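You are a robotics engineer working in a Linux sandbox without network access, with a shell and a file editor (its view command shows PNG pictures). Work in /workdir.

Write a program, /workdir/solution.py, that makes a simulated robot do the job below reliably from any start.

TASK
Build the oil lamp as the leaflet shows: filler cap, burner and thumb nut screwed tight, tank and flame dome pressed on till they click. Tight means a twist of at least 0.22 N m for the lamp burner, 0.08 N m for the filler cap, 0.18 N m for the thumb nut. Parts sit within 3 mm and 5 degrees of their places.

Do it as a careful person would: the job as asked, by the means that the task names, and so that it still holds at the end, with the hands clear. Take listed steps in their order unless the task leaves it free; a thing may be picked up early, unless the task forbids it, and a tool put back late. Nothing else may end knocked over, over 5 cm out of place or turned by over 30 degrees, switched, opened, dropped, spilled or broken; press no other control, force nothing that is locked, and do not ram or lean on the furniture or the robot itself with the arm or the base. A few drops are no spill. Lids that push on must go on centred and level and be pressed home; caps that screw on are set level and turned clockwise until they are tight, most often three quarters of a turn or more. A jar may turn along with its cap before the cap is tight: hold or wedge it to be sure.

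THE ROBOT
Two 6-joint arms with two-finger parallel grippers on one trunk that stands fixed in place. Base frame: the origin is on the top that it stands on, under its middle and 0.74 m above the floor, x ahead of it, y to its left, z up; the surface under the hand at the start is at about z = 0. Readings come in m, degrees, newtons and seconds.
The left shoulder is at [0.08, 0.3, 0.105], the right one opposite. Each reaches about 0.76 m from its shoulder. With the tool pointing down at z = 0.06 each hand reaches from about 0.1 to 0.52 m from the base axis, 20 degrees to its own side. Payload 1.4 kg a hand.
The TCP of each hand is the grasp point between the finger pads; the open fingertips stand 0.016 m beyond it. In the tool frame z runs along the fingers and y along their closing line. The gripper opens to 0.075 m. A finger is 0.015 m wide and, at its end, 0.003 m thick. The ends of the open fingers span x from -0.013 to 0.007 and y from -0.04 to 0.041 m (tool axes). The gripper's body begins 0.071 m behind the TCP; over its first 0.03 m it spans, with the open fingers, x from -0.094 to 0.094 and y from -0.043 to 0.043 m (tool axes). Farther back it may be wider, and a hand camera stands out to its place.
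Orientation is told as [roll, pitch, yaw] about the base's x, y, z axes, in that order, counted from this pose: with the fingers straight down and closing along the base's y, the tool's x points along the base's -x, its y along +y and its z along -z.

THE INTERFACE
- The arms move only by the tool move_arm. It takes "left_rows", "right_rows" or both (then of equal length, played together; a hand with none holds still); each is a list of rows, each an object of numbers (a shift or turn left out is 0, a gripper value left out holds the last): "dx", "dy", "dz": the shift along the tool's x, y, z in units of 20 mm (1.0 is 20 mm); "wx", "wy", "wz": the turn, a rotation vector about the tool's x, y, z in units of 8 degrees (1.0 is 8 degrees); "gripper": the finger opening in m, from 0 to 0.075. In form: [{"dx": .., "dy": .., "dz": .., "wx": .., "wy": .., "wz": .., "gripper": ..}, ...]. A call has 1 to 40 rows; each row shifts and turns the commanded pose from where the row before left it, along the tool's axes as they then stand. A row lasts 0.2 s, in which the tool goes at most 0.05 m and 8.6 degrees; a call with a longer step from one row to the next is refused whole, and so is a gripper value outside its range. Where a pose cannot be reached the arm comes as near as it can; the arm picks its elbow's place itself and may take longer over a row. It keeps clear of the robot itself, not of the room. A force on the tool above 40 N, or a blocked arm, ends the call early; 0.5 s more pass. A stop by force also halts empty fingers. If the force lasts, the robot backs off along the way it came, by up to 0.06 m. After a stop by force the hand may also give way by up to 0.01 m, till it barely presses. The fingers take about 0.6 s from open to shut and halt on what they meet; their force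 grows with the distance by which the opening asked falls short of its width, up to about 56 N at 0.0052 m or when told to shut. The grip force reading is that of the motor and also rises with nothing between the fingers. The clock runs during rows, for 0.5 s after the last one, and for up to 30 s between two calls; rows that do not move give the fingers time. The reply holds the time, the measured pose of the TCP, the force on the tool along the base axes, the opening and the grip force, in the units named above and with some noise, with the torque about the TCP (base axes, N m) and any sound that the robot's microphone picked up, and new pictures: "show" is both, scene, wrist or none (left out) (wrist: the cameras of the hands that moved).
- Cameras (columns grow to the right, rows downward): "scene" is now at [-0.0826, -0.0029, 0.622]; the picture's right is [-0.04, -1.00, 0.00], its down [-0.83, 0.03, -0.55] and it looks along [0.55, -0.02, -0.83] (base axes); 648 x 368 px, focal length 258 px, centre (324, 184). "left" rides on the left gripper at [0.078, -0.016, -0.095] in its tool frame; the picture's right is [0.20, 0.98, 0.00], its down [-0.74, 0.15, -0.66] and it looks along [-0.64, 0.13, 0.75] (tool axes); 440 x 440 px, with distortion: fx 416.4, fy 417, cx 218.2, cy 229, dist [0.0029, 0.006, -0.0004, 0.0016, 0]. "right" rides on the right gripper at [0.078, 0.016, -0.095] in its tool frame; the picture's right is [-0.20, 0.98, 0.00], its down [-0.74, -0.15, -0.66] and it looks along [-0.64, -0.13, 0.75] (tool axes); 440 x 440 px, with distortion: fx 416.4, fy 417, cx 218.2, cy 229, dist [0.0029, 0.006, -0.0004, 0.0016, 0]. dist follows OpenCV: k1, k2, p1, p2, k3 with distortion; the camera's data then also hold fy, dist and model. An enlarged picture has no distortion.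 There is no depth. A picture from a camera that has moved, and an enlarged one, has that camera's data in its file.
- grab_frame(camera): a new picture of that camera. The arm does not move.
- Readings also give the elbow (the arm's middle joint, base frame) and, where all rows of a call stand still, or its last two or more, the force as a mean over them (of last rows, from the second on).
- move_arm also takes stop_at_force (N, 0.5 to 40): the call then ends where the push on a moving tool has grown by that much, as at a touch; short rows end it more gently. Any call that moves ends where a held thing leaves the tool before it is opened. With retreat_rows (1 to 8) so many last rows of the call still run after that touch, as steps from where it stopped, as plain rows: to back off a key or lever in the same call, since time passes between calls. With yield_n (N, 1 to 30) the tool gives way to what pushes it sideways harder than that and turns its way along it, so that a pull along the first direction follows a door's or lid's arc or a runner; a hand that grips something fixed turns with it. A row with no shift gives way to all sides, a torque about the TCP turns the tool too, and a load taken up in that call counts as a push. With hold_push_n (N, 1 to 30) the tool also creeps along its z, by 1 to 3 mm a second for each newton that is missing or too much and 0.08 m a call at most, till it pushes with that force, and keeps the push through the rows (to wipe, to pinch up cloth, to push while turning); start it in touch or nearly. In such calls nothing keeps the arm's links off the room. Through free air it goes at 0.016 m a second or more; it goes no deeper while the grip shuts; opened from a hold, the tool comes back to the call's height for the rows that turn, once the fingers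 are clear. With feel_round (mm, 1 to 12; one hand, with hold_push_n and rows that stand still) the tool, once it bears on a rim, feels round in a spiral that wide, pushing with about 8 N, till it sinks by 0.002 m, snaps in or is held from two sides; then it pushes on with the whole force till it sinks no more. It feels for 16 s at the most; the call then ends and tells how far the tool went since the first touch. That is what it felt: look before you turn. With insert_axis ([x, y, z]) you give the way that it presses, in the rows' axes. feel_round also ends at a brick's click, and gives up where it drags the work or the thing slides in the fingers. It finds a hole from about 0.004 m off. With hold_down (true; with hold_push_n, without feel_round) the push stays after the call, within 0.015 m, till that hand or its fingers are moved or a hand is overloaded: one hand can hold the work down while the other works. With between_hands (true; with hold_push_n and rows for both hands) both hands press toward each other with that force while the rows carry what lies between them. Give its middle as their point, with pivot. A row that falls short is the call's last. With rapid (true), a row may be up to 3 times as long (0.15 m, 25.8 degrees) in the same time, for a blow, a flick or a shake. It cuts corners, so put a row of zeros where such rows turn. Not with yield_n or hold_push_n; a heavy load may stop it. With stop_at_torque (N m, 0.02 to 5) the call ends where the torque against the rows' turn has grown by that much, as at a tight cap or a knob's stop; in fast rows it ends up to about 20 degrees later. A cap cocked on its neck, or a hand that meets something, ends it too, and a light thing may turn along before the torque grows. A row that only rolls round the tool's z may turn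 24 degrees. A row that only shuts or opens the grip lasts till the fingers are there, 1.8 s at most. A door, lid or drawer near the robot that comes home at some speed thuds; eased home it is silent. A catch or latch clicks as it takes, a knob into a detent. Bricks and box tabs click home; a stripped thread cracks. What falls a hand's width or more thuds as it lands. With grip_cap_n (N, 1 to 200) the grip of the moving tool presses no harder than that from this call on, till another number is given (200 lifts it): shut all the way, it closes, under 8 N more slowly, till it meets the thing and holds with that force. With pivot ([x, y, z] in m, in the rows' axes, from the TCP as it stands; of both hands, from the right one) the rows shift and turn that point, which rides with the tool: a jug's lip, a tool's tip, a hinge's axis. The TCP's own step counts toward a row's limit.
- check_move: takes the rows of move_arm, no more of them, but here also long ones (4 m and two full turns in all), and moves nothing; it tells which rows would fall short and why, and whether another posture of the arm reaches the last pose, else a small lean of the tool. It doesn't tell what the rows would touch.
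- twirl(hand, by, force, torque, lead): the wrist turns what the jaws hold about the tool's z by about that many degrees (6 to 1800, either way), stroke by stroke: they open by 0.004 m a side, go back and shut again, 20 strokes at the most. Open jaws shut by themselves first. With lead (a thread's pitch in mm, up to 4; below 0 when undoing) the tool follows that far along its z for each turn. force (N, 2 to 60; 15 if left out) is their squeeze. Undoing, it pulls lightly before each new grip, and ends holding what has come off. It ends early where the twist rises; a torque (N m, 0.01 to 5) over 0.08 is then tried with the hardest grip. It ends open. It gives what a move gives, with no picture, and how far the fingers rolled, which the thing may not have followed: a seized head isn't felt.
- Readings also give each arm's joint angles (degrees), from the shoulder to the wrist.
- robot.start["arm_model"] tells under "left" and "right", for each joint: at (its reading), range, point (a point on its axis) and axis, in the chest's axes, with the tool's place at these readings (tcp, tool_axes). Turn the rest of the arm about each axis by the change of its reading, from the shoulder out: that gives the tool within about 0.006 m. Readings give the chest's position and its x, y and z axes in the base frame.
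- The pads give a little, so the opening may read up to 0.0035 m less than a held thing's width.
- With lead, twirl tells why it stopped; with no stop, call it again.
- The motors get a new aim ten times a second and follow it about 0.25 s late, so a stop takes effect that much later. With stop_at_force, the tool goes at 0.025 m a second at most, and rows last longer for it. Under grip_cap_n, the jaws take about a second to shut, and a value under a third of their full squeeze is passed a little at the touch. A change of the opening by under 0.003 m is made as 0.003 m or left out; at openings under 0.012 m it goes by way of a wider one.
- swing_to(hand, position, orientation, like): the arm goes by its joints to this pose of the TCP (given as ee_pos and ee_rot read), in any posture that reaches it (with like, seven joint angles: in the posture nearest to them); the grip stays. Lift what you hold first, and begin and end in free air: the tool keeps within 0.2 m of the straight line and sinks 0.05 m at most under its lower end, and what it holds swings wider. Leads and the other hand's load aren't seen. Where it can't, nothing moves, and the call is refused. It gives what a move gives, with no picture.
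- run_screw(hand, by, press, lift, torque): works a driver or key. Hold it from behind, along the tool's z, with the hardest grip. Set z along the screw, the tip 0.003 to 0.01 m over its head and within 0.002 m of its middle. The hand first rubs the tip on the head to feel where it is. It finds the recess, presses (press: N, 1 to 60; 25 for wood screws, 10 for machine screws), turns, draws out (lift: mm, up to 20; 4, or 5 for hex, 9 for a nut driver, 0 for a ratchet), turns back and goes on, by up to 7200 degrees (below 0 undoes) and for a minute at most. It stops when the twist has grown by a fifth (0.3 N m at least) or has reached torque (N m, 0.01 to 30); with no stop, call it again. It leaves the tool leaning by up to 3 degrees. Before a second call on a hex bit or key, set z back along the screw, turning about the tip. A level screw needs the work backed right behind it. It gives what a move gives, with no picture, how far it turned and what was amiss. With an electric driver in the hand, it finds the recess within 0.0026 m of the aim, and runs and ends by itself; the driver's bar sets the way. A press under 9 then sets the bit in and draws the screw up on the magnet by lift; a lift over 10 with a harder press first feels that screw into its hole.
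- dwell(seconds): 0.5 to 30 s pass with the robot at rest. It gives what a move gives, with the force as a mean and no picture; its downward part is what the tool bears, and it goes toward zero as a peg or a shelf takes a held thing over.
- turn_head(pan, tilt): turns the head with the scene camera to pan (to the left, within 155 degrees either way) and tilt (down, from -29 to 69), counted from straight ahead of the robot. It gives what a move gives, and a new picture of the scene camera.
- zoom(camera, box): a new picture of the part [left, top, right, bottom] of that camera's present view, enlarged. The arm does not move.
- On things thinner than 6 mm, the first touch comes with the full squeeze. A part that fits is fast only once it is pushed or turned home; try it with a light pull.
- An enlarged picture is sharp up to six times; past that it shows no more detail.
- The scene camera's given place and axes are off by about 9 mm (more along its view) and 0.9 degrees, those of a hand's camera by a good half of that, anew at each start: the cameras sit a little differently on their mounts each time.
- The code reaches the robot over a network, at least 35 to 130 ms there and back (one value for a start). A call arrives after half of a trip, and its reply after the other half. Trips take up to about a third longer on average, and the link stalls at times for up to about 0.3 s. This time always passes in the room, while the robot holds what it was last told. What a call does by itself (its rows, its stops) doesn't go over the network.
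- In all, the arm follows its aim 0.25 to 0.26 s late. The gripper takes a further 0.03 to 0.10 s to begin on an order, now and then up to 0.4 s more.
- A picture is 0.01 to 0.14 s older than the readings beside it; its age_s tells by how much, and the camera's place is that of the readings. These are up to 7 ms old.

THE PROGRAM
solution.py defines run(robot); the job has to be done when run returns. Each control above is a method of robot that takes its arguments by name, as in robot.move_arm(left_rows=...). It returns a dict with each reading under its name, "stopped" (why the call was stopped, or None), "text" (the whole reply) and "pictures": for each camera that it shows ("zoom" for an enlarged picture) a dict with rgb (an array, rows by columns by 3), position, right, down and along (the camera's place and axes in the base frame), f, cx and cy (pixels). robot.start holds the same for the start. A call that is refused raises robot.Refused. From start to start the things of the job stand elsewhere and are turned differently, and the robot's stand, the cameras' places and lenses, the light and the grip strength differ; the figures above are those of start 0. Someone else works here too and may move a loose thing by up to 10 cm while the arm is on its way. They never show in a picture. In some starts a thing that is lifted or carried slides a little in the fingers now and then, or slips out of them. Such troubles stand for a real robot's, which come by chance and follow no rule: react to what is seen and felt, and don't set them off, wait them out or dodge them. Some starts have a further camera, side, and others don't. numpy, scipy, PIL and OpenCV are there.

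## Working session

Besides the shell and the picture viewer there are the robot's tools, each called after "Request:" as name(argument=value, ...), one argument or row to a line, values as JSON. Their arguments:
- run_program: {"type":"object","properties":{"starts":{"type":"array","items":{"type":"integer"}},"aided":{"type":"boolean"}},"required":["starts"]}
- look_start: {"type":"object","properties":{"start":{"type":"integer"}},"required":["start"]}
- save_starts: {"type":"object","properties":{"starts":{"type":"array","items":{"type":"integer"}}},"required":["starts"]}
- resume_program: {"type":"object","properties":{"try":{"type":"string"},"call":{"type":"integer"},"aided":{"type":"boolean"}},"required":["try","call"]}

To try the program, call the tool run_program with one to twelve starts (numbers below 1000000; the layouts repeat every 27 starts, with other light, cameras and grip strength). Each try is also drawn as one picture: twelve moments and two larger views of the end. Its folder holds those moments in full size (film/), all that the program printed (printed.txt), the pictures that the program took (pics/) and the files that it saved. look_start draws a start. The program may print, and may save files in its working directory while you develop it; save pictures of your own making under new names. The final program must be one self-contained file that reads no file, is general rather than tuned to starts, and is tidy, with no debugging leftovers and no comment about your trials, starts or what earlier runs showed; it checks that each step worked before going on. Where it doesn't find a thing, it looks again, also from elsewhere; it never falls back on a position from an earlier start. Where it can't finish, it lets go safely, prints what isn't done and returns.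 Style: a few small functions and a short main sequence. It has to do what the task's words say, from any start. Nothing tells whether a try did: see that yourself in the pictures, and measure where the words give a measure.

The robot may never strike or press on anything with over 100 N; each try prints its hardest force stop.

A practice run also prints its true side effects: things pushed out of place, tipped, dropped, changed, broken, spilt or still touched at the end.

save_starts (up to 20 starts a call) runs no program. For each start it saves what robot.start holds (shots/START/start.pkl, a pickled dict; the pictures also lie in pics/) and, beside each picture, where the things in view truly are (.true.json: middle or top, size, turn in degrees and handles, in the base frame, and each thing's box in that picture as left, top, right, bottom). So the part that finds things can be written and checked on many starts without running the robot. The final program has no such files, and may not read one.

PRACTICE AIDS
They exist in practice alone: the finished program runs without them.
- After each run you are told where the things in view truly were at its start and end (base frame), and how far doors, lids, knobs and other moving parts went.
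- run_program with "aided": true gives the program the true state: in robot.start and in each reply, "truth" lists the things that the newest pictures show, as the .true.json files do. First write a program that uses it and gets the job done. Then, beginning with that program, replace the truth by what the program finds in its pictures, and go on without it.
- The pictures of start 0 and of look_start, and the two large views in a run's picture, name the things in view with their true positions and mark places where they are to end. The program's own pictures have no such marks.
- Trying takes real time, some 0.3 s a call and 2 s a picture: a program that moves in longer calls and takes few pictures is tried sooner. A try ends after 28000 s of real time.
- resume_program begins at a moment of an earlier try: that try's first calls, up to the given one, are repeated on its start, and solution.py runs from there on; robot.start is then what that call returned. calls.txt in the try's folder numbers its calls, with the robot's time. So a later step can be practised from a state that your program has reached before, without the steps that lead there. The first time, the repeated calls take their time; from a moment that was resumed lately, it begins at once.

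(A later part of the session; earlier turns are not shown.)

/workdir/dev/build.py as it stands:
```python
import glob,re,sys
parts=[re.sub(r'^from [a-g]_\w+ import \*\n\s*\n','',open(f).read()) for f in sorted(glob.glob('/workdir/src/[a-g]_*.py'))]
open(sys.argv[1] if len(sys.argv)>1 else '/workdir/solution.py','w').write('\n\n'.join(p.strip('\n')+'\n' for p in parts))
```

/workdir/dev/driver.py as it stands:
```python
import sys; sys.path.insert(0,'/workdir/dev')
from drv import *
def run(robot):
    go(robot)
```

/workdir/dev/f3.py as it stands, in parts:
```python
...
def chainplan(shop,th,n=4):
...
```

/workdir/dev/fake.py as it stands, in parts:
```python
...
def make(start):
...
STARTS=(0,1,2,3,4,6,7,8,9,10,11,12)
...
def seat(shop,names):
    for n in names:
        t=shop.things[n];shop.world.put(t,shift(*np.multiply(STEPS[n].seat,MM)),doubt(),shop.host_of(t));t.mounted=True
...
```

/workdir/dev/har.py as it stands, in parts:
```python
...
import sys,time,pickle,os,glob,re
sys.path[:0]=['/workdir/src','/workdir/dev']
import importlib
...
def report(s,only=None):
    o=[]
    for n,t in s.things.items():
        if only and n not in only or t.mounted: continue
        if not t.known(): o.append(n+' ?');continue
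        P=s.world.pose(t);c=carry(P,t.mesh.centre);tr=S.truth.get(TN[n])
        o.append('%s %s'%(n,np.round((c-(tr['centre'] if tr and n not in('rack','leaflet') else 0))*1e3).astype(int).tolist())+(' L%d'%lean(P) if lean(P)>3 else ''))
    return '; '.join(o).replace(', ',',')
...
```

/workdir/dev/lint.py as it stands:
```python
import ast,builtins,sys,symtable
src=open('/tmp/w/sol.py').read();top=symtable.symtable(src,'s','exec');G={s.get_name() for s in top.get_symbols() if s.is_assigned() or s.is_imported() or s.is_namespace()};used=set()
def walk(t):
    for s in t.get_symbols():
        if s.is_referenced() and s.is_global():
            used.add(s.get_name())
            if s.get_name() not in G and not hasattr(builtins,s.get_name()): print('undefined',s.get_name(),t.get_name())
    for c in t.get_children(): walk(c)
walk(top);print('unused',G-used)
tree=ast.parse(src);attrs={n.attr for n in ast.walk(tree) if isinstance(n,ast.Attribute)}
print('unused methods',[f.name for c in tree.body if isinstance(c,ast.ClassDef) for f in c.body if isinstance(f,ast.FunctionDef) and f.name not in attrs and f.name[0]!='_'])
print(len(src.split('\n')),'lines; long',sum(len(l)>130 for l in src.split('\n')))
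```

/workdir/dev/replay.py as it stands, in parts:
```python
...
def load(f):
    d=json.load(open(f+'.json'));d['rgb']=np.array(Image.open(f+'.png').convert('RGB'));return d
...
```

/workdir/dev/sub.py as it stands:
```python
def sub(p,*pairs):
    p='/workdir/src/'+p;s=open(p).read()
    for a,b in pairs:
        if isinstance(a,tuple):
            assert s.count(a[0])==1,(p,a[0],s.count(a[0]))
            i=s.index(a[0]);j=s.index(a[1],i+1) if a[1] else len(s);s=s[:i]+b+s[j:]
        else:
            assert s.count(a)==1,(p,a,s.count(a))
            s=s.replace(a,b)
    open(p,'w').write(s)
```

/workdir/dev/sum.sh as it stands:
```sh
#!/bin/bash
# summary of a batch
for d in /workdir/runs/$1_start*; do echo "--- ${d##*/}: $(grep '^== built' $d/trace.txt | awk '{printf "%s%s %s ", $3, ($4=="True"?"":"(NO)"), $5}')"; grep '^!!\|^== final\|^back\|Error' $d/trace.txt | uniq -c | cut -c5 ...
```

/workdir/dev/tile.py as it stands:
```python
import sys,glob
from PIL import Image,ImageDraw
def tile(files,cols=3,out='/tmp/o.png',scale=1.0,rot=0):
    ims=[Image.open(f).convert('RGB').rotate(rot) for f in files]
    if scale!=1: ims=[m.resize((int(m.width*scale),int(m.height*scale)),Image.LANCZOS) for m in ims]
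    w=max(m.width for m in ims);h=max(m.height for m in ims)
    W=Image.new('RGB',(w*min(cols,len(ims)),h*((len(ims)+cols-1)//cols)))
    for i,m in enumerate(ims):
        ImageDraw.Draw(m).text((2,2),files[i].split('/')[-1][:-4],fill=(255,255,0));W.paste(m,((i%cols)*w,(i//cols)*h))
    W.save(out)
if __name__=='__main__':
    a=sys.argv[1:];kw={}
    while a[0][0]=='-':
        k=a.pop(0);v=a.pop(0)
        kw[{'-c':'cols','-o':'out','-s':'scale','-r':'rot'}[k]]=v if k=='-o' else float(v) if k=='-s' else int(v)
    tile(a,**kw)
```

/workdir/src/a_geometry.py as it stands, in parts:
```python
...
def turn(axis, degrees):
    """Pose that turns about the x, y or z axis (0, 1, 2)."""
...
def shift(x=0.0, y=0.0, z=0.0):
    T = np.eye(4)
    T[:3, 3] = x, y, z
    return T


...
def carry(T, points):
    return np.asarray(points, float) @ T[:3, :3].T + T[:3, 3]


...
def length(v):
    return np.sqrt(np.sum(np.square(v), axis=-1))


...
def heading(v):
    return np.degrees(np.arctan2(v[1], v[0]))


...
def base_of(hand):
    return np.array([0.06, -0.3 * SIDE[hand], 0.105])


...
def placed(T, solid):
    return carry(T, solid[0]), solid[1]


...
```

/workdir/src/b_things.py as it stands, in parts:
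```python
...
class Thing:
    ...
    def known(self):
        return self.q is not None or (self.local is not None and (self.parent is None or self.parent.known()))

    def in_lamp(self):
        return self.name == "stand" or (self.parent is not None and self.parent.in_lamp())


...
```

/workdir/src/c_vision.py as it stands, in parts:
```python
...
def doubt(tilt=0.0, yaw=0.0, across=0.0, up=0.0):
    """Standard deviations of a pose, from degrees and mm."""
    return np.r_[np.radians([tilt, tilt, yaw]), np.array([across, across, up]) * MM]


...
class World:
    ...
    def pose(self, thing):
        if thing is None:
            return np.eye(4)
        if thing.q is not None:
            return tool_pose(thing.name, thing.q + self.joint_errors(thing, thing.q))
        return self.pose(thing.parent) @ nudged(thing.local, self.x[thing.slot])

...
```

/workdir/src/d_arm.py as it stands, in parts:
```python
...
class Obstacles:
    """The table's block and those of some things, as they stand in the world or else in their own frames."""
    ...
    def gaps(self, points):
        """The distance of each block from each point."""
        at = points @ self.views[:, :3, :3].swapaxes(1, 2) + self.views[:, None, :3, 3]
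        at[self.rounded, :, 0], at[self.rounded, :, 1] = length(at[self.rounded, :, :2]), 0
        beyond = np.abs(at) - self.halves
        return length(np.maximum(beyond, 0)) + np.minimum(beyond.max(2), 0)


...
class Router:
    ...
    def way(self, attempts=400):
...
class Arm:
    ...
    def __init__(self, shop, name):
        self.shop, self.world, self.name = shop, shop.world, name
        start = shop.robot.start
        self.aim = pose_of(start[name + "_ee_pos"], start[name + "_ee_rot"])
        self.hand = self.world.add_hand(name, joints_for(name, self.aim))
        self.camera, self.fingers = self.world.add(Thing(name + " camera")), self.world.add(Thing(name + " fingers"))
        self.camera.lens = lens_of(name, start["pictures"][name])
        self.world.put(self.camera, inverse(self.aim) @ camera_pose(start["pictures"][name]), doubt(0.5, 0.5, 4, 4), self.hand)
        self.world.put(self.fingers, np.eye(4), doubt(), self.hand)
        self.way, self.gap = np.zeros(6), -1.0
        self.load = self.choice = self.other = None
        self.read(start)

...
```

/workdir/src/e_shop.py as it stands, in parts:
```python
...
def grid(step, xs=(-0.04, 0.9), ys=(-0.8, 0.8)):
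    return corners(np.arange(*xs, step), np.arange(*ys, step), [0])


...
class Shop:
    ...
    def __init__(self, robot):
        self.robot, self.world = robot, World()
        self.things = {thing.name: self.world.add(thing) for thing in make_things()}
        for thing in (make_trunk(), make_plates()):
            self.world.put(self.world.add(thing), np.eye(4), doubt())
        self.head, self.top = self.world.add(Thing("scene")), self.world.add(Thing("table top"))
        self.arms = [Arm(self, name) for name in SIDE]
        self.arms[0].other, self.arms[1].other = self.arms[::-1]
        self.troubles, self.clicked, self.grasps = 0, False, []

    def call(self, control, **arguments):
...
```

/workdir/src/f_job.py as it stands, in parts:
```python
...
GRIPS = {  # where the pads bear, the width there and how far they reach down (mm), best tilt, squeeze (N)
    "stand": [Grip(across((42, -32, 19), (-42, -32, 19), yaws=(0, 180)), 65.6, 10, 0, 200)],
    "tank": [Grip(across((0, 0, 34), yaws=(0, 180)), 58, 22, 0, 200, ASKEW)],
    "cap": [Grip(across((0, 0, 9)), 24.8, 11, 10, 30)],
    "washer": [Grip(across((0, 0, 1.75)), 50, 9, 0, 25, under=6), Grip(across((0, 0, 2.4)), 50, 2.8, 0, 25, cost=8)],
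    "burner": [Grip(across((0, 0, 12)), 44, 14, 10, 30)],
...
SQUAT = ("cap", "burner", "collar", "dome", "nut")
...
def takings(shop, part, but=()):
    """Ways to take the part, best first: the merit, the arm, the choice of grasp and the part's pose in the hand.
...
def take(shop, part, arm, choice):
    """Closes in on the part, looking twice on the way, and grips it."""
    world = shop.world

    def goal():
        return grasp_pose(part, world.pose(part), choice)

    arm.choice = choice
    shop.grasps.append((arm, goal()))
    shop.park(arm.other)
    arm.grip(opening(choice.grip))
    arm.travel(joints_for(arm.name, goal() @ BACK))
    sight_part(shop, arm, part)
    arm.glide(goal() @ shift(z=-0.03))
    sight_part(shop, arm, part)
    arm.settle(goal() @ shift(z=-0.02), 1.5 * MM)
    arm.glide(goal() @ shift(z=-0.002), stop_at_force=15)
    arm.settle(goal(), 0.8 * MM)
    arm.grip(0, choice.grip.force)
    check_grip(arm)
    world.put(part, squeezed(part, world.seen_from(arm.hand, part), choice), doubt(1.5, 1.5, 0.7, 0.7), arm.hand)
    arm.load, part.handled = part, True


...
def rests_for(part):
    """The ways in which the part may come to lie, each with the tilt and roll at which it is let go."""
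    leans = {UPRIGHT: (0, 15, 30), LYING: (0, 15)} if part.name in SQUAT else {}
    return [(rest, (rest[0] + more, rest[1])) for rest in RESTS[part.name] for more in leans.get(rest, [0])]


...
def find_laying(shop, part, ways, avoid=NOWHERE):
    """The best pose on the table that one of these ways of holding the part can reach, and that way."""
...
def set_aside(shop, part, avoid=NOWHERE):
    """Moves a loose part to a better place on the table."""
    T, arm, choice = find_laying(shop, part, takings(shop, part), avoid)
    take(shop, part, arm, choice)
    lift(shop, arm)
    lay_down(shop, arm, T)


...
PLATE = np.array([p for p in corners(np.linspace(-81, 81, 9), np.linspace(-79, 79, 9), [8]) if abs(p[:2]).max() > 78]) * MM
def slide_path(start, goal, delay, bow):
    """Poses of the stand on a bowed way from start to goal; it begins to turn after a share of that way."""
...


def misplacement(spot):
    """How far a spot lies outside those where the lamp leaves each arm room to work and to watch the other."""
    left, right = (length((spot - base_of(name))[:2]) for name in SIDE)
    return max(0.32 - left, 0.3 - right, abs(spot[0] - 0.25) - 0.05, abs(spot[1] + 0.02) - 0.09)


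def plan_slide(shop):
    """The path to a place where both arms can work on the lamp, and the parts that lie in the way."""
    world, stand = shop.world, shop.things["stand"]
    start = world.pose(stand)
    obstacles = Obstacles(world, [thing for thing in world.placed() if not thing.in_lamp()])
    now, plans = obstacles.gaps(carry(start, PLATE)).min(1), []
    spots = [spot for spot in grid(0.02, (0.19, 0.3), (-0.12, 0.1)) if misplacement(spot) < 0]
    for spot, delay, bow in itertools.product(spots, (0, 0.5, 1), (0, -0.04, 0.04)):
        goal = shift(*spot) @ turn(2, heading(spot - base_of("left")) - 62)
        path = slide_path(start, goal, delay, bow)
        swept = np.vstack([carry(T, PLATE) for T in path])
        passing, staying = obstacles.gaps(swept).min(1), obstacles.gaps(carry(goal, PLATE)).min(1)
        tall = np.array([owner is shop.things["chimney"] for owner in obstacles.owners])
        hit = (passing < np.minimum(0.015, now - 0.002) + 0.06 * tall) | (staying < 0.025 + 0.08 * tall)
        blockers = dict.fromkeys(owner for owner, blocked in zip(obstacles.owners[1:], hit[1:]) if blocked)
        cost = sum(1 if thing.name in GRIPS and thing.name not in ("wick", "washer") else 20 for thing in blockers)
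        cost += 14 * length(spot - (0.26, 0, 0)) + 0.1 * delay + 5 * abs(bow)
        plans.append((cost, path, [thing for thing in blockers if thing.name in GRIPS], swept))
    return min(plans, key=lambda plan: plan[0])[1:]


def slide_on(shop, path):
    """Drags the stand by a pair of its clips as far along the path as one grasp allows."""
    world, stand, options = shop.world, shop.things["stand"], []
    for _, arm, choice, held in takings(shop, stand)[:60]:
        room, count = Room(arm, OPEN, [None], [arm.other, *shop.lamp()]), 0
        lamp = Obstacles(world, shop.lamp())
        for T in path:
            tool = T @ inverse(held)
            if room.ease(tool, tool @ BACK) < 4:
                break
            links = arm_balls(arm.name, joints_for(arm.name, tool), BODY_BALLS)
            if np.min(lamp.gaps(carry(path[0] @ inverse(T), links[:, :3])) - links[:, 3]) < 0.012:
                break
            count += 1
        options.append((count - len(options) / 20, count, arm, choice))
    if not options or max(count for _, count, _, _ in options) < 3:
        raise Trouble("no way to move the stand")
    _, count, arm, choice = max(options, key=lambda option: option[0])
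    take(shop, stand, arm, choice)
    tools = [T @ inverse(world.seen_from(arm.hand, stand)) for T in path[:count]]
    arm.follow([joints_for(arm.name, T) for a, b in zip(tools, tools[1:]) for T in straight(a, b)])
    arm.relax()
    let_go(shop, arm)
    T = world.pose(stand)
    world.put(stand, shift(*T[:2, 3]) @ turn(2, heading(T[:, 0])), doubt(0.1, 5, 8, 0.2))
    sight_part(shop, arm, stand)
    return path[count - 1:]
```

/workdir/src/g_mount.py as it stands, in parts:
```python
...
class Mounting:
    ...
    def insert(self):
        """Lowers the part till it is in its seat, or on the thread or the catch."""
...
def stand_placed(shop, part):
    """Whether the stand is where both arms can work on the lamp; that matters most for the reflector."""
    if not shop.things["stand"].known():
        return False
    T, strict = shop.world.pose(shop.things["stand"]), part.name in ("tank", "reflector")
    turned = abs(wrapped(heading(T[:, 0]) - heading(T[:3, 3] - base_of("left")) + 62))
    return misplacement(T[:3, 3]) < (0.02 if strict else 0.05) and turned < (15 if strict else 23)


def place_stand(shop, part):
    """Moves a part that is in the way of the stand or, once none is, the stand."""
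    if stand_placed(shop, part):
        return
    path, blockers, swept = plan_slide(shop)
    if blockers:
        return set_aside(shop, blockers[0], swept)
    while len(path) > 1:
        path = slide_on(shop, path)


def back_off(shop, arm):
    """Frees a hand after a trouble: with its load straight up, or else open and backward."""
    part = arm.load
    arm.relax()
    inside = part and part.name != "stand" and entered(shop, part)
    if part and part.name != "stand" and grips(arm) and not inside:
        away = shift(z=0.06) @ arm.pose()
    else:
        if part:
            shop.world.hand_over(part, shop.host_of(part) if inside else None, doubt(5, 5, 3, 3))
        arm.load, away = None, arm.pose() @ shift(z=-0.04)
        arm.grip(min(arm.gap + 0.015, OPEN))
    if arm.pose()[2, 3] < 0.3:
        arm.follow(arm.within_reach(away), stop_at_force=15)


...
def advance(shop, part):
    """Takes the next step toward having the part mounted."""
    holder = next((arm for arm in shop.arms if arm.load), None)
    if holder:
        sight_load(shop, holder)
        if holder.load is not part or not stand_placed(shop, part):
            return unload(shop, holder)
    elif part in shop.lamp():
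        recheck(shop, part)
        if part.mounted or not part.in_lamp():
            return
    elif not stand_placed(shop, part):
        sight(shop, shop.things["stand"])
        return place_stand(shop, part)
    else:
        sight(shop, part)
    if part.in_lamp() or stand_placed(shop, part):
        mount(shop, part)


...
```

```bash
cd /workdir/src; python3 - <<'E'
import sys;sys.path.insert(0,'/workdir/dev')
from sub import sub
sub('f_job.py',("if part.name in SQUAT else {}\n","if part.name in SQUAT else {(52, 0): (0, -20, -40)}\n"))
E
cd /tmp/w; OMP_NUM_THREADS=1 timeout 550 python3 /workdir/dev/f3.py reflector | sed 's/ a0//g; s/ w[0-9]* / /g' | cut -c1-200; cat > t54.py <<'E'
import sys;sys.path.insert(0,'/workdir/dev')
from f3 import *
import json
w0,cam,data,_=pickle.load(open('/workdir/runs/028_start17/review072.pkl','rb'));w0=pickle.loads(w0)
shop=make(1);w=shop.world
for n,t in shop.things.items():
    if w0.things[n].known(): w.put(t,w0.pose(w0.things[n]),doubt())
w.put(shop.things['chimney'],shift(.781,-.436),doubt());w.put(shop.things['leaflet'],shift(.73,-.025)@turn(2,-47),doubt())
shop.top.blocks=w0.things['table top'].blocks;shop.top.edges=w0.things['table top'].edges;print(shop.top.edges*1e3)
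print(report(shop))
path,bl,sw=plan_slide(shop);print('stand goal',path[-1][:2,3]*1e3,heading(path[-1][:,0]),[b.name for b in bl], Obstacles(w,[shop.things['rack']]).gaps(carry(path[-1],PLATE))[1:].min())
for b in bl:
    X,a,c=find_laying(shop,b,takings(shop,b),sw);w.put(b,X,doubt());print(' aside',b.name,X[:2,3]*1e3,a.name,ch(c))
w.put(shop.things['stand'],path[-1],doubt())
for n in STEPS:
    print(n,*chainplan(shop,shop.things[n]));seat(shop,[n])
E
OMP_NUM_THREADS=1 python3 t54.py | cut -c1-400
```

```text
reflector (90, 46.6) [450. 125.] lay [395. 139.] L52 r0 r f8 t15 a-20 (1s) MOUNT l f0 t60
reflector (90, 46.6) [350. 175.] lay [360. 182.] L52 r0 l f11 t0 (1s) MOUNT l f0 t60
reflector (90, 46.6) [225. 200.] lay [360. 182.] L52 r0 l f11 t15 (1s) MOUNT l f0 t60
reflector (90, -46.6) [200. 225.] lay [394. 140.] L90 r47 r f0 t15 (1s) lay [437. 145.] L52 r0 r f4 t15 (1s) MOUNT l f0 t65
reflector (90, -46.6) [ 325. -300.] lay [394. 140.] L90 r47 r f0 t15 (1s) lay [437. 145.] L52 r0 r f4 t15 (1s) MOUNT l f0 t65
reflector (90, -46.6) [350. 150.] lay [437. 145.] L52 r0 r f4 t15 a-20 (1s) MOUNT l f0 t65
reflector (90, 0) [325. 200.] MOUNT l f0 t75
reflector (90, 0) [500. 175.] MOUNT l f0 t65
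reflector (90, 0) [275. 275.] MOUNT l f0 t60
reflector (-90, 0) [450. 150.] lay [358. 137.] L12 r0 r f1 t55 (1s) MOUNT l f0 t60
reflector (-90, 0) [450. 125.] lay [423. 165.] L12 r0 l f0 t-60 a-20 (2s) lay [405. 161.] L52 r0 l f9 t0 (2s) MOUNT l f0 t60
reflector (-90, 0) [ 250. -325.] lay [358. 137.] L12 r0 r f1 t60 (2s) MOUNT l f0 t60
[[-440. -470.]
 [ 940.  370.]]
leaflet [716,-38,132]; stand [285,-208,105]; tank [72,-96,33]; rack [203,71,50]; cap [412,-534,8]; washer [255,17,19] L3; burner [482,-232,22]; wick [206,68,60]; collar [654,-400,10]; dome [218,-417,19]; nut [425,-278,7]; chimney [781,-436,80]; reflector [382,-17,16] L51
stand goal [290. -20.] -116.29330859939711 ['washer', 'reflector'] -0.0007945870493682914
 aside washer [350. 150.] left w50 f23 t5 a0
 aside reflector [387.4 274. ] left w16 f0 t70 a0
tank MOUNT r w58 f1 t5 a0
cap MOUNT r w25 f21 t10 a0
washer MOUNT l w50 f11 t10 a0
burner MOUNT r w44 f23 t10 a0
wick MOUNT r w9 f3 t30 a0
collar MOUNT r w58 f23 t35 a0
dome MOUNT r w36 f19 t20 a0
reflector MOUNT l w16 f0 t65 a10
nut MOUNT r w26 f3 t35 a0
chimney MOUNT r w40 f23 t80 a0
```

```bash
cd /workdir/src; python3 - <<'E'
import sys;sys.path.insert(0,'/workdir/dev')
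from sub import sub
sub('f_job.py',
(("def plan_slide(","def slide_on("),'''def in_the_way(obstacles, path):
    """The things that the stand would meet on a path or crowd at its end."""
    gaps = np.array([obstacles.gaps(carry(T, PLATE)).min(1) for T in path])
    tall = np.array([owner is not None and owner.name == "chimney" for owner in obstacles.owners])
    hit = (gaps.min(0) < np.minimum(0.015, gaps[0] - 0.002) + 0.06 * tall) | (gaps[-1] < 0.025 + 0.08 * tall)
    return list(dict.fromkeys(owner for owner, blocked in zip(obstacles.owners[1:], hit[1:]) if blocked))


def plan_slide(shop):
    """The path to a place where both arms can work on the lamp, and the parts that lie in the way."""
    start, best = shop.world.pose(shop.things["stand"]), (np.inf,)
    obstacles = Obstacles(shop.world, [thing for thing in shop.world.placed() if not thing.in_lamp()])
    for spot in sorted(grid(0.02, (0.15, 0.42), (-0.2, 0.17)), key=misplacement):
        goal = shift(*spot) @ turn(2, heading(spot - base_of("left")) - 62)
        for delay, bow in itertools.product((0, 0.5, 1), (0, -0.04, 0.04)):
            cost = 14 * length(spot - (0.26, 0, 0)) + 150 * max(misplacement(spot), 0) + 0.1 * delay + 5 * abs(bow)
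            if cost < best[0]:
                path = slide_path(start, goal, delay, bow)
                blockers = in_the_way(obstacles, path)
                cost += sum(1 if thing.name in GRIPS and thing.name not in ("wick", "washer") else 30 for thing in blockers)
                best = min(best, (cost, path, [thing for thing in blockers if thing.name in GRIPS]), key=lambda plan: plan[0])
    return best[1:]


'''),
("    arm.load, part.handled = part, True\n","    arm.load, arm.mishaps, part.handled = part, 0, True\n"))
sub('d_arm.py',("        self.way, self.gap = np.zeros(6), -1.0\n","        self.way, self.gap, self.mishaps = np.zeros(6), -1.0, 0\n"))
sub('e_shop.py',("        self.troubles, self.clicked, self.grasps = 0, False, []\n","        self.troubles, self.clicked, self.grasps, self.allowance = 0, False, [], 0.0\n"))
sub('g_mount.py',
("    return misplacement(T[:3, 3]) < (0.02 if strict else 0.05) and","    return misplacement(T[:3, 3]) < shop.allowance + (0.02 if strict else 0.05) and"),
("""    path, blockers, swept = plan_slide(shop)
    if blockers:
        return set_aside(shop, blockers[0], swept)
""","""    path, blockers = plan_slide(shop)
    if blockers:
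        return set_aside(shop, blockers[0], np.vstack([carry(T, PLATE) for T in path]))
    shop.allowance = max(misplacement(path[-1][:3, 3]), 0)
"""),
("        away = shift(z=0.06) @ arm.pose()\n","        away, arm.mishaps = shift(z=0.06) @ arm.pose(), arm.mishaps + 1\n"),
("        if holder.load is not part or not stand_placed(shop, part):\n","        if holder.load is not part or holder.mishaps > 2 or not stand_placed(shop, part):\n"))
E
cd /tmp/w; sed -i 's/path,bl,sw=plan_slide(shop);/t0=time.time();path,bl=plan_slide(shop);print(time.time()-t0);sw=np.vstack([carry(X,PLATE) for X in path]);/' t54.py; OMP_NUM_THREADS=1 python3 t54.py | cut -c1-200 | tail -14
```

```text
 [ 940.  370.]]
leaflet [716,-38,132]; stand [285,-208,105]; tank [72,-96,33]; rack [203,71,50]; cap [412,-534,8]; washer [255,17,19] L3; burner [482,-232,22]; wick [206,68,60]; collar [654,-400,10]; dome [218,-417,1
3.354142427444458
stand goal [ 310. -160.] -123.47688139368798 [] 0.027052413293782662
tank MOUNT r w58 f1 t0 a0
cap MOUNT r w25 f21 t10 a0
washer MOUNT r w50 f9 t10 a0
burner MOUNT r w44 f1 t10 a0
wick MOUNT r w9 f3 t30 a0
collar MOUNT r w58 f23 t35 a0
dome MOUNT r w36 f20 t15 a0
reflector MOUNT l w16 f0 t65 a0
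nut MOUNT r w26 f3 t35 a0
chimney MOUNT r w40 f23 t80 a0
```

```bash
cd /workdir/src; python3 - <<'E'
import sys;sys.path.insert(0,'/workdir/dev')
from sub import sub
sub('f_job.py',("return max(0.32 - left, 0.3 - right, abs(spot[0] - 0.25) - 0.05, abs(spot[1] + 0.02) - 0.09)","return max(abs(left - 0.4) - 0.08, abs(right - 0.37) - 0.07, 0.2 - spot[0], (spot[0] - 0.3) / 2)"))
E
cd /tmp/w; OMP_NUM_THREADS=1 python3 t54.py | cut -c1-200 | tail -12; cat > t55.py <<'E'
import sys;sys.path.insert(0,'/workdir/dev')
from f3 import *
for s in STARTS:
    shop=make(s);t=time.time();path,bl=plan_slide(shop);print(s,(path[-1][:2,3]*1e3).round(),[b.name for b in bl],'%.1fs'%(time.time()-t),end=' | ')
E
OMP_NUM_THREADS=1 python3 t55.py; cd /workdir; python3 dev/build.py /tmp/w/sol.py && python3 dev/lint.py; cp -r src bak/src_029; cp dev/driver.py solution.py
```

```text
3.6114354133605957
stand goal [ 310. -160.] -123.47688139368798 [] 0.027052413293782662
tank MOUNT r w58 f1 t0 a0
cap MOUNT r w25 f21 t10 a0
washer MOUNT r w50 f9 t10 a0
burner MOUNT r w44 f1 t10 a0
wick MOUNT r w9 f3 t30 a0
collar MOUNT r w58 f23 t35 a0
dome MOUNT r w36 f20 t15 a0
reflector MOUNT l w16 f0 t65 a0
nut MOUNT r w26 f3 t35 a0
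chimney MOUNT r w40 f23 t80 a0
0 [290. -60.] ['chimney'] 1.0s | 1 [250.  -0.] ['cap'] 0.7s | 2 [ 310. -120.] ['dome'] 1.8s | 3 [230.  20.] ['burner', 'collar'] 1.2s | 4 [270.  20.] [] 0.2s | 6 [270.  -0.] ['collar'] 0.7s | 7 [230.  20.] ['chimney'] 0.9s | 8 [250.  -0.] [] 0.1s | 9 [250.  -0.] ['dome'] 0.7s | 10 [270.  -0.] ['chimney'] 0.7s | 11 [290. -20.] [] 0.4s | 12 [210.  -0.] ['burner', 'reflector'] 1.3s | unused {'run'}
unused methods []
2350 lines; long 7
```

Request:
run_program(
  starts=[17,20,21,22,23,24],
)

```text
start 17: the program ran to its end; ended at 1813 s after 1046 calls; force stops 2, the hardest at 64 N; side effects: none; picture: runs/030_start17/film.png
truly, at the start (base frame, m): lamp stand middle [0.301, -0.205, 0.106], turned -24.0 degrees; cork washer middle [0.269, 0.021, 0.02], turned -45.0 degrees; lamp wick middle [0.219, 0.071, 0.06], turned -45.0 degrees; chimney collar middle [0.675, -0.389, 0.01], turned 116.0 degrees; glass chimney middle [0.781, -0.436, 0.08], turned 0.0 degrees; tin reflector middle [0.396, -0.011, 0.016], turned -167.0 degrees; oil tank middle [0.088, -0.096, 0.033], turned -113.0 degrees; lamp burner middle [0.5, -0.224, 0.022], turned 6.0 degrees; flame dome middle [0.239, -0.414, 0.02], turned 0.0 degrees; filler cap middle [0.435, -0.526, 0.008], turned 113.0 degrees; thumb nut middle [0.444, -0.27, 0.007], turned 131.0 degrees; leaflet middle [0.698, -0.044, 0.133], turned -46.0 degrees
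truly, at the end (base frame, m): lamp stand middle [0.353, -0.137, 0.106], turned -114.0 degrees; cork washer middle [0.332, -0.111, 0.062], turned 112.0 degrees; chimney collar middle [0.331, -0.11, 0.092], turned 113.0 degrees; glass chimney middle [0.332, -0.108, 0.166], turned 20.0 degrees; tin reflector middle [0.402, -0.142, 0.147], turned -115.0 degrees; oil tank middle [0.325, -0.124, 0.043], turned -114.0 degrees; lamp burner middle [0.331, -0.11, 0.086], turned 58.0 degrees; flame dome middle [0.331, -0.11, 0.108], turned 116.0 degrees; filler cap middle [0.306, -0.166, 0.068], turned 104.0 degrees; thumb nut middle [0.415, -0.148, 0.207], turned 131.0 degrees

start 20: the program ran to its end; ended at 1605 s after 918 calls; force stops 0; side effects: none; picture: runs/030_start20/film.png
truly, at the start (base frame, m): lamp stand middle [0.35, -0.086, 0.106], turned -64.0 degrees; cork washer middle [0.405, 0.175, 0.02], turned -90.0 degrees; lamp wick middle [0.405, 0.245, 0.06], turned -90.0 degrees; chimney collar middle [0.356, -0.257, 0.01], turned 13.0 degrees; glass chimney middle [0.165, -0.223, 0.08], turned 78.0 degrees; tin reflector middle [0.408, 0.347, 0.023], turned 176.0 degrees; oil tank middle [0.247, 0.214, 0.033], turned -172.0 degrees; lamp burner middle [0.521, 0.017, 0.022], turned 137.0 degrees; flame dome middle [0.449, -0.305, 0.02], turned 39.0 degrees; filler cap middle [0.3, -0.443, 0.008], turned -11.0 degrees; thumb nut middle [0.36, -0.437, 0.007], turned 168.0 degrees; leaflet middle [0.611, -0.265, 0.133], turned -95.0 degrees
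truly, at the end (base frame, m): lamp stand middle [0.289, -0.033, 0.106], turned -112.0 degrees; cork washer middle [0.265, -0.005, 0.062], turned -118.0 degrees; lamp wick middle [0.267, -0.007, 0.066], turned -125.0 degrees; chimney collar middle [0.265, -0.006, 0.092], turned 132.0 degrees; glass chimney middle [0.265, -0.006, 0.166], turned 112.0 degrees; tin reflector middle [0.337, -0.036, 0.147], turned -113.0 degrees; oil tank middle [0.26, -0.021, 0.043], turned -112.0 degrees; lamp burner middle [0.266, -0.006, 0.086], turned 150.0 degrees; flame dome middle [0.266, -0.006, 0.108], turned 55.0 degrees; filler cap middle [0.242, -0.064, 0.068], turned 173.0 degrees; thumb nut middle [0.351, -0.041, 0.207], turned 139.0 degrees

start 21: the program ran to its end; ended at 1772 s after 1017 calls; force stops 0; side effects: none; picture: runs/030_start21/film.png
truly, at the start (base frame, m): lamp stand middle [0.258, 0.085, 0.106], turned -91.0 degrees; cork washer middle [0.405, 0.225, 0.02], turned -90.0 degrees; lamp wick middle [0.405, 0.295, 0.06], turned -90.0 degrees; chimney collar middle [0.222, -0.075, 0.01], turned -89.0 degrees; glass chimney middle [0.357, -0.341, 0.08], turned 173.0 degrees; tin reflector middle [0.414, 0.067, 0.016], turned 124.0 degrees; oil tank middle [0.289, 0.351, 0.033], turned -74.0 degrees; lamp burner middle [0.503, -0.098, 0.022], turned -76.0 degrees; flame dome middle [0.393, -0.053, 0.02], turned -30.0 degrees; filler cap middle [0.142, -0.248, 0.008], turned 144.0 degrees; thumb nut middle [0.508, -0.325, 0.007], turned -13.0 degrees; leaflet middle [0.656, -0.101, 0.133], turned -86.0 degrees
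truly, at the end (base frame, m): lamp stand middle [0.237, 0.012, 0.106], turned -115.0 degrees; cork washer middle [0.216, 0.041, 0.062], turned -115.0 degrees; lamp wick middle [0.216, 0.039, 0.066], turned -168.0 degrees; chimney collar middle [0.215, 0.039, 0.092], turned -58.0 degrees; glass chimney middle [0.215, 0.039, 0.166], turned -157.0 degrees; tin reflector middle [0.286, 0.008, 0.147], turned -115.0 degrees; oil tank middle [0.209, 0.025, 0.043], turned -114.0 degrees; lamp burner middle [0.216, 0.04, 0.086], turned -15.0 degrees; flame dome middle [0.216, 0.04, 0.108], turned -28.0 degrees; filler cap middle [0.19, -0.017, 0.068], turned -119.0 degrees; thumb nut middle [0.299, 0.001, 0.207], turned 68.0 degrees

start 22: the program ran to its end; ended at 1803 s after 1093 calls; force stops 0; side effects: none; picture: runs/030_start22/film.png
truly, at the start (base frame, m): lamp stand middle [0.361, 0.034, 0.106], turned -90.0 degrees; cork washer middle [0.404, 0.247, 0.01], turned -85.0 degrees; lamp wick middle [0.405, 0.295, 0.06], turned -90.0 degrees; chimney collar middle [0.468, -0.241, 0.01], turned -84.0 degrees; glass chimney middle [0.289, -0.201, 0.08], turned 120.0 degrees; tin reflector middle [0.379, 0.444, 0.016], turned 109.0 degrees; oil tank middle [0.165, 0.087, 0.033], turned -174.0 degrees; lamp burner middle [0.385, -0.12, 0.022], turned 63.0 degrees; flame dome middle [0.252, -0.095, 0.02], turned -158.0 degrees; filler cap middle [0.135, -0.273, 0.008], turned 13.0 degrees; thumb nut middle [0.395, -0.411, 0.007], turned 54.0 degrees; leaflet middle [0.654, -0.19, 0.133], turned -86.0 degrees
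truly, at the end (base frame, m): lamp stand middle [0.29, 0.024, 0.106], turned -112.0 degrees; cork washer middle [0.267, 0.049, 0.062], turned -120.0 degrees; lamp wick middle [0.267, 0.05, 0.066], turned -97.0 degrees; chimney collar middle [0.267, 0.049, 0.092], turned 4.0 degrees; glass chimney middle [0.266, 0.05, 0.166], turned 141.0 degrees; tin reflector middle [0.338, 0.021, 0.147], turned -112.0 degrees; oil tank middle [0.261, 0.035, 0.043], turned -112.0 degrees; lamp burner middle [0.267, 0.05, 0.086], turned 60.0 degrees; flame dome middle [0.267, 0.05, 0.108], turned -164.0 degrees; filler cap middle [0.244, -0.007, 0.068], turned -154.0 degrees; thumb nut middle [0.352, 0.016, 0.207], turned 75.0 degrees

start 23: the program ran to its end; ended at 1008 s after 731 calls; force stops 1, the hardest at 40 N; side effects: none; picture: runs/030_start23/film.png
truly, at the start (base frame, m): lamp stand middle [0.38, -0.175, 0.106], turned 151.0 degrees; cork washer middle [0.405, 0.025, 0.02], turned -90.0 degrees; lamp wick middle [0.405, 0.095, 0.06], turned -90.0 degrees; chimney collar middle [0.144, -0.202, 0.01], turned -141.0 degrees; glass chimney middle [0.412, -0.424, 0.08], turned 18.0 degrees; tin reflector middle [0.4, 0.304, 0.016], turned -15.0 degrees; oil tank middle [0.127, 0.065, 0.033], turned 18.0 degrees; lamp burner middle [0.323, -0.366, 0.022], turned -68.0 degrees; flame dome middle [0.415, -0.341, 0.02], turned -78.0 degrees; filler cap middle [0.164, -0.346, 0.008], turned 6.0 degrees; thumb nut middle [0.45, -0.575, 0.007], turned -77.0 degrees
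truly, at the end (base frame, m): lamp stand middle [0.22, -0.02, 0.106], turned -123.0 degrees; cork washer middle [0.405, 0.025, 0.02], turned -90.0 degrees; lamp wick middle [0.405, 0.095, 0.06], turned -90.0 degrees; chimney collar middle [0.144, -0.202, 0.01], turned -141.0 degrees; glass chimney middle [0.412, -0.424, 0.08], turned 18.0 degrees; tin reflector middle [0.4, 0.304, 0.016], turned -15.0 degrees; oil tank middle [0.279, -0.543, 0.033], turned -48.0 degrees; lamp burner middle [0.323, -0.366, 0.022], turned -68.0 degrees; flame dome middle [0.415, -0.341, 0.02], turned -78.0 degrees; filler cap middle [0.164, -0.346, 0.008], turned 6.0 degrees; thumb nut middle [0.45, -0.575, 0.007], turned -77.0 degrees

start 24: the program ran to its end; ended at 1647 s after 946 calls; force stops 0; side effects: none; picture: runs/030_start24/film.png
truly, at the start (base frame, m): lamp stand middle [0.277, 0.041, 0.106], turned -161.0 degrees; cork washer middle [0.405, 0.225, 0.02], turned -90.0 degrees; lamp wick middle [0.405, 0.295, 0.06], turned -90.0 degrees; chimney collar middle [0.17, -0.307, 0.01], turned -144.0 degrees; glass chimney middle [0.478, -0.237, 0.08], turned 118.0 degrees; tin reflector middle [0.478, 0.333, 0.016], turned 72.0 degrees; oil tank middle [0.245, 0.329, 0.033], turned 54.0 degrees; lamp burner middle [0.376, -0.443, 0.022], turned -43.0 degrees; flame dome middle [0.198, -0.157, 0.02], turned 27.0 degrees; filler cap middle [0.242, -0.269, 0.008], turned -171.0 degrees; thumb nut middle [0.446, 0.084, 0.007], turned -66.0 degrees; leaflet middle [0.655, -0.182, 0.133], turned -93.0 degrees
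truly, at the end (base frame, m): lamp stand middle [0.269, -0.001, 0.106], turned -123.0 degrees; cork washer middle [0.251, 0.031, 0.062], turned -129.0 degrees; lamp wick middle [0.252, 0.028, 0.066], turned -144.0 degrees; chimney collar middle [0.253, 0.029, 0.092], turned 76.0 degrees; glass chimney middle [0.254, 0.03, 0.166], turned 118.0 degrees; tin reflector middle [0.316, -0.013, 0.147], turned -124.0 degrees; oil tank middle [0.243, 0.016, 0.043], turned -123.0 degrees; lamp burner middle [0.252, 0.029, 0.086], turned -44.0 degrees; flame dome middle [0.252, 0.029, 0.108], turned 33.0 degrees; filler cap middle [0.217, -0.022, 0.068], turned -89.0 degrees; thumb nut middle [0.328, -0.021, 0.207], turned -90.0 degrees
```

```bash
cd /workdir; bash dev/sum.sh 030; for s in 17 20 21 22 23 24; do echo $s $(grep -c 'route refused' runs/030_start$s/trace.txt) $(grep -c '  ask' runs/030_start$s/trace.txt) $(grep -c leant runs/030_start$s/trace.txt); done
```

```text
--- 030_start17: tank t317 cap t534 washer t632 burner t857 wick t984 collar t1109 dome t1191 reflector t1364 nut t1720 chimney t1790 
  1 !!  the left arm was stopped: stopped in row 12 (left hand): the force on the tool passed its limit at 64 N (the readings are from after the stop); the commanded pose is now the measured one
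  1 !! tank: the left arm was stopped: stopped in row 12 (left hand): the force on the tool passed its limit at 48 N (the readings are from after the stop); the commanded pose is now the measured 
  1 !! cap: the cap is not where it was
  1 !! wick: no way to move the wick
  1 !! chimney: the lamp is built
  1 == final tank 0.6/0.3/0.1 cap 0.2/0.7/0.8 washer 1.1/0.2/0.4 burner 0.0/0.5/0.2 wick 0.8/0.0/0.5 collar 0.6/0.5/0.6 dome 0.2/0.1/1.2 reflector 1.0/0.7/1.3 nut 0.5/1.4/0.1 chimney 1.7/0.3/0.9
--- 030_start20: tank t288 cap t455 washer t518 burner t725 wick t804 collar t884 dome t957 reflector t1072 nut t1484 chimney t1584 
  1 !! chimney: the lamp is built
  1 == final tank 0.8/0.3/0.2 cap 0.2/0.7/0.5 washer 1.1/0.2/0.3 burner 0.1/0.7/0.4 wick 1.0/-0.1/0.7 collar 0.6/0.4/0.8 dome 0.2/-0.2/0.8 reflector 1.0/0.4/1.4 nut 0.5/0.8/0.8 chimney 0.5/-2.1/3.
--- 030_start21: tank t229 cap t452 washer t517 burner t785 wick t884 collar t980 dome t1068 reflector t1284 nut t1672 chimney t1750 
  1 !! reflector: the stand is not where it was
  1 !! chimney: the lamp is built
  1 == final tank 0.6/0.6/0.5 cap 0.2/0.7/0.3 washer 1.2/0.2/0.2 burner 0.0/0.5/0.3 wick 0.1/-0.1/0.9 collar 0.9/0.5/0.4 dome 0.2/0.1/0.4 reflector 0.7/0.6/0.9 nut 0.4/1.7/0.9 chimney 0.3/-0.2/0.7
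--- 030_start22: tank t290 cap t536 washer t608 burner t868 wick t951 collar t1028 dome t1136 reflector t1304 nut t1706 chimney t1780 
  1 !! cap: a pose is out of reach
  1 !! burner: the burner is not where it was
  1 !! chimney: the lamp is built
  1 == final tank 1.0/0.6/0.1 cap 0.1/0.5/0.4 washer 1.3/0.2/0.2 burner 0.2/0.4/0.1 wick 0.6/-0.2/0.1 collar 1.0/0.4/0.2 dome 0.3/-0.0/0.9 reflector 0.8/0.4/1.0 nut 0.3/1.1/1.3 chimney 0.8/-1.0/0.
--- 030_start23: tank(NO) t995 
  2 !! tank: the stand is not where it was
  1 !! tank: not done: tank, cap, washer, burner, wick, collar, dome, reflector, nut, chimney
  1 == final 
--- 030_start24: tank t207 cap t385 washer t452 burner t707 wick t780 collar t876 dome t960 reflector t1141 nut t1545 chimney t1624 
  1 !! chimney: the lamp is built
  1 == final tank 0.8/0.5/0.2 cap 0.1/0.6/0.5 washer 1.5/0.2/0.3 burner 0.2/0.6/0.2 wick 0.9/-0.2/0.4 collar 1.4/-0.0/0.1 dome 0.1/-0.3/0.1 reflector 1.0/0.5/1.3 nut 0.6/0.9/0.7 chimney 0.9/-0.7/0
17 0 23 0
20 0 0 0
21 0 17 0
22 0 49 0
23 0 67 0
24 0 8 0
```

```bash
cd /workdir; grep -v '^#\|  ask\| look \|bearings' runs/030_start23/trace.txt | cut -c1-250 | head -70; grep -n 'force on the tool passed\|limit' runs/030_start23/trace.txt | cut -c1-250
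```

```text
  find leaflet True 16.4s
  find stand True 5.3s
  find tank True 1.2s
  find rack True 2.2s
  find cap True 0.6s
  find washer True 0.8s
  find burner True 3.7s
  find wick True 0.8s
  find collar True 1.2s
  find dome True 0.5s
  find nut True 0.6s
  find chimney True 1.1s
  find reflector True 3.9s
  survey leaflet [594,-326,135]; stand [390,-188,105]; tank [138,56,33]; rack [419,88,49]; cap [172,-356,7]; washer [424,13,11]; burner [331,-378,22]; wick [418,84,60]; collar [152,-211,10]; dome [424,-354,20]; nut [456,-588,7]; chimney [421,-438,80]
  calib left [-0.18, 0.6, -0.88, -2.49, -1.47, 1.35] sd [0.13, 0.2, 0.25, 0.22, 0.13, 0.23] cam [-0.17, 0.14, 0.2] [1.5, -0.1, -0.7]
  calib right [-0.62, 0.49, -0.79, -0.75, 1.17, -3.51] sd [0.16, 0.2, 0.23, 0.16, 0.1, 0.22] cam [-0.33, 0.62, 0.53] [0.1, -0.3, -0.0]
leaflet [591,-320,134]; stand [386,-185,105]; tank [135,62,33]; rack [414,94,49]; cap [169,-353,7]; washer [416,21,11]; burner [329,-374,22]; wick [416,90,59]; collar [150,-207,10]; dome [421,-350,19]; nut [453,-583,7]; chimney [418,-432,80]; reflect
== checkpoint ready call 57
> set_aside tank (real 153s)
> take tank right w58 f0 t-5 a0 (real 159s)
> lay_down right (real 176s)
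> let_go right (real 194s)
> slide_on (real 205s)
> take stand right w66 f1 t0 a0 (real 206s)
> let_go right (real 222s)
  find stand False 1.5s
!! tank: the stand is not where it was
> recover (real 226s)
  find stand True 5.8s
  survey leaflet [589,-320,135]; stand [302,-111,105]; tank [277,-549,33]; rack [414,95,50]; cap [167,-352,7]; washer [415,20,16] L4; burner [327,-373,22]; wick [416,91,59]; collar [148,-206,10]; dome [420,-349,19]; nut [451,-584,7]; chimney [416,-43
  find stand True 3.0s
  #141 review gone [] stand [303,-111,105]
> slide_on (real 261s)
> take stand right w66 f1 t0 a0 (real 263s)
> let_go right (real 277s)
  find stand True 2.9s
!! tank: the stand is not where it was
> recover (real 284s)
  survey leaflet [589,-320,135]; stand [301,-111,105]; tank [277,-549,33]; rack [414,95,49]; cap [167,-352,7]; washer [419,20,12]; burner [327,-374,22]; wick [416,90,60]; collar [148,-206,10]; dome [420,-349,19]; nut [452,-584,7]; chimney [416,-432,8
  find stand True 2.8s
  #179 review gone [] stand [301,-112,105]
> slide_on (real 315s)
> take stand right w66 f3 t5 a0 (real 316s)
> let_go right (real 336s)
  find tank True 2.2s
  find nut True 2.0s
  #200 review gone [] tank [277,-549,33]; nut [446,-584,7]
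> mount tank (real 352s)
> make_room tank (real 353s)
> set_aside tank (real 353s)
> take tank right w58 f0 t5 a0 (real 353s)
> lay_down right (real 369s)
> let_go right (real 377s)
  find tank True 2.5s
  #225 review gone [] tank [276,-551,33]
> mount tank (real 386s)
> make_room tank (real 386s)
> set_aside tank (real 387s)
> take tank right w58 f0 t5 a0 (real 387s)
> lay_down right (real 402s)
> let_go right (real 410s)
  find tank True 1.5s
  #253 review gone [] tank [274,-550,33]
> mount tank (real 418s)
> make_room tank (real 419s)
> set_aside tank (real 419s)
> take tank right w58 f0 t40 a0 (real 419s)
> lay_down right (real 434s)
> let_go right (real 443s)
  find tank True 1.7s
150:#153 t276  R n25  p [240.4 -76.2  32.9] F [ 2.6 -6.  -0.1] M [1.06, 0.36, -0.35] g69.3/56 | stopped in row 13: the force on the tool passed its limit at 40 N (the readings are from after the stop)
```

```bash
cd /workdir; grep -n -B12 -A3 'passed its limit' runs/030_start17/trace.txt | grep -v '  ask' | cut -c1-330 | head -50
```

```text
44-  #35 bearings left camera False 
45-  find stand False 1.7s
46-  find rack False 1.7s
47-  find burner False 0.1s
48-  #35 review gone [] stand ?; rack ?; burner ?
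49-#37 t81  L n28  p [364.8 119.2 183.9] F [-1.8  1.7 -1.3] M [0.01, 0.0, 0.01] g75.1/0 
50-#38 t83  L n10  p [421.3  90.7 184.4] F [-1.1  1.3 -0.4] M [0.02, 0.02, 0.02] g75.1/0 
51-  #39 bearings left camera True washer 0.80/0.3, wick 0.40/0.7, reflector 0.61/1.2
52-  find stand False 2.4s
53-  find rack False 0.9s
54-  find burner False 0.1s
55-  #39 review gone [] stand ?; rack ?; burner ?
56:#41 t91  L n18  p [476.3 328.  190. ] F [-2.6 -4.7 -1.3] M [0.89, -0.29, 0.03] g75.1/0 | stopped in row 12: the force on the tool passed its limit at 64 N (the readings are from after the stop)
57:!!  the left arm was stopped: stopped in row 12 (left hand): the force on the tool passed its limit at 64 N (the readings are from after the stop); the commanded pose is now the measured one
58-  calib left [-2.68, -1.13, -0.65, 2.16, -1.43, 0.17] sd [0.28, 0.41, 0.54, 0.49, 0.3, 0.33] cam [-0.2, -0.11, -0.11] [-2.9, 3.2, 6.7]
59-  calib right [0.0, 0.0, 0.0, 0.0, 0.0, 0.0] sd [1.2, 0.7, 0.7, 2.2, 1.0, 2.5] cam [0.28, 0.05, 0.15] [1.0, 3.3, -4.0]
60-leaflet [725,-42,108] L5; stand ?; tank [91,-96,33]; rack ?; cap [468,-534,7]; washer [273,30,28]; burner ?; wick [556,130,10] L83; collar [718,-384,10]; dome [257,-419,20]; nut [467,-266,7]; chimney [831,-429,80]; reflector [403,3,27] L52
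--
77-  #52 bearings left camera False 
78-  find stand False 3.7s
79-  find rack False 2.6s
80-  find burner False 0.3s
81-  #52 review gone [] stand ?; rack ?; burner ?
82-#54 t130  L n37  p [385.1 154.5 177.9] F [-1.4  1.4 -1.2] M [0.0, 0.05, 0.01] g75.1/0 
83-#55 t132  L n11  p [424.2  96.5 195.8] F [-1.2  2.4 -1.1] M [-0.01, 0.03, 0.02] g75.1/0 
84-  #56 bearings left camera True washer 0.78/0.1, wick 0.43/0.4, reflector 0.74/0.1
85-  find stand False 3.2s
86-  find rack False 1.2s
87-  find burner False 0.1s
88-  #56 review gone [] stand ?; rack ?; burner ?
89:#58 t140  L n18  p [476.8 328.8 196. ] F [-3.5 -3.6 -2.8] M [0.63, -0.27, 0.0] g75.1/0 | stopped in row 12: the force on the tool passed its limit at 48 N (the readings are from after the stop)
90:!! tank: the left arm was stopped: stopped in row 12 (left hand): the force on the tool passed its limit at 48 N (the readings are from after the stop); the commanded pose is now the measured one
91-> recover (real 189s)
92-#59 t141  L n1  p [476.9 327.9 196.2] F [-1.5  0.2 -1.3] M [0.05, -0.01, -0.02] g75.1/0 
93-#60 t142  L n1 {'grip_cap_n': 200} p [476.9 327.9 196.2] F [-1.8  0.5 -0.9] M [0.02, 0.0, -0.02] g75.1/0 
```

```bash
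cd /workdir; sed -n 5,43p runs/030_start17/trace.txt | grep -v '^#' | cut -c1-420; python3 dev/tile.py -c 2 -s 0.45 -o /tmp/w/o.png runs/030_start17/v0*_survey.jpg; ls runs/030_start17/v0*_survey.jpg
```

```text
  #7 look R: fingers 0.89/3.5 
  #9 look R: fingers 0.80/1.7 
  #25 bearings scene False 
  find leaflet True 10.8s
  find stand False 5.3s
  find tank True 1.6s
  find rack False 2.1s
  find cap True 0.7s
  find washer True 1.1s
  find burner False 3.9s
  find wick True 8.7s
  find collar True 1.8s
  find dome True 1.4s
  find nut True 2.0s
  find chimney True 3.5s
  find reflector True 14.9s
  survey leaflet [726,-39,112] L5; stand ?; tank [91,-84,33]; rack ?; cap [463,-528,7]; washer [276,41,22] L5; burner ?; wick [562,137,13] L79; collar [717,-383,10]; dome [253,-410,20]; nut [467,-260,7]; chimney [831,-430,80]; reflector [401,11,31] L52
  #29 bearings left camera True washer 0.79/0.1, reflector 0.66/0.5
  find stand False 2.6s
  find rack False 1.9s
  find burner False 0.2s
  #29 review gone [] stand ?; rack ?; burner ?
  #32 bearings left camera False 
  find stand False 2.5s
  find rack False 0.0s
  find burner False 0.1s
  #32 review gone [] stand ?; rack ?; burner ?
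runs/030_start17/v025_survey.jpg
runs/030_start17/v076_survey.jpg
```

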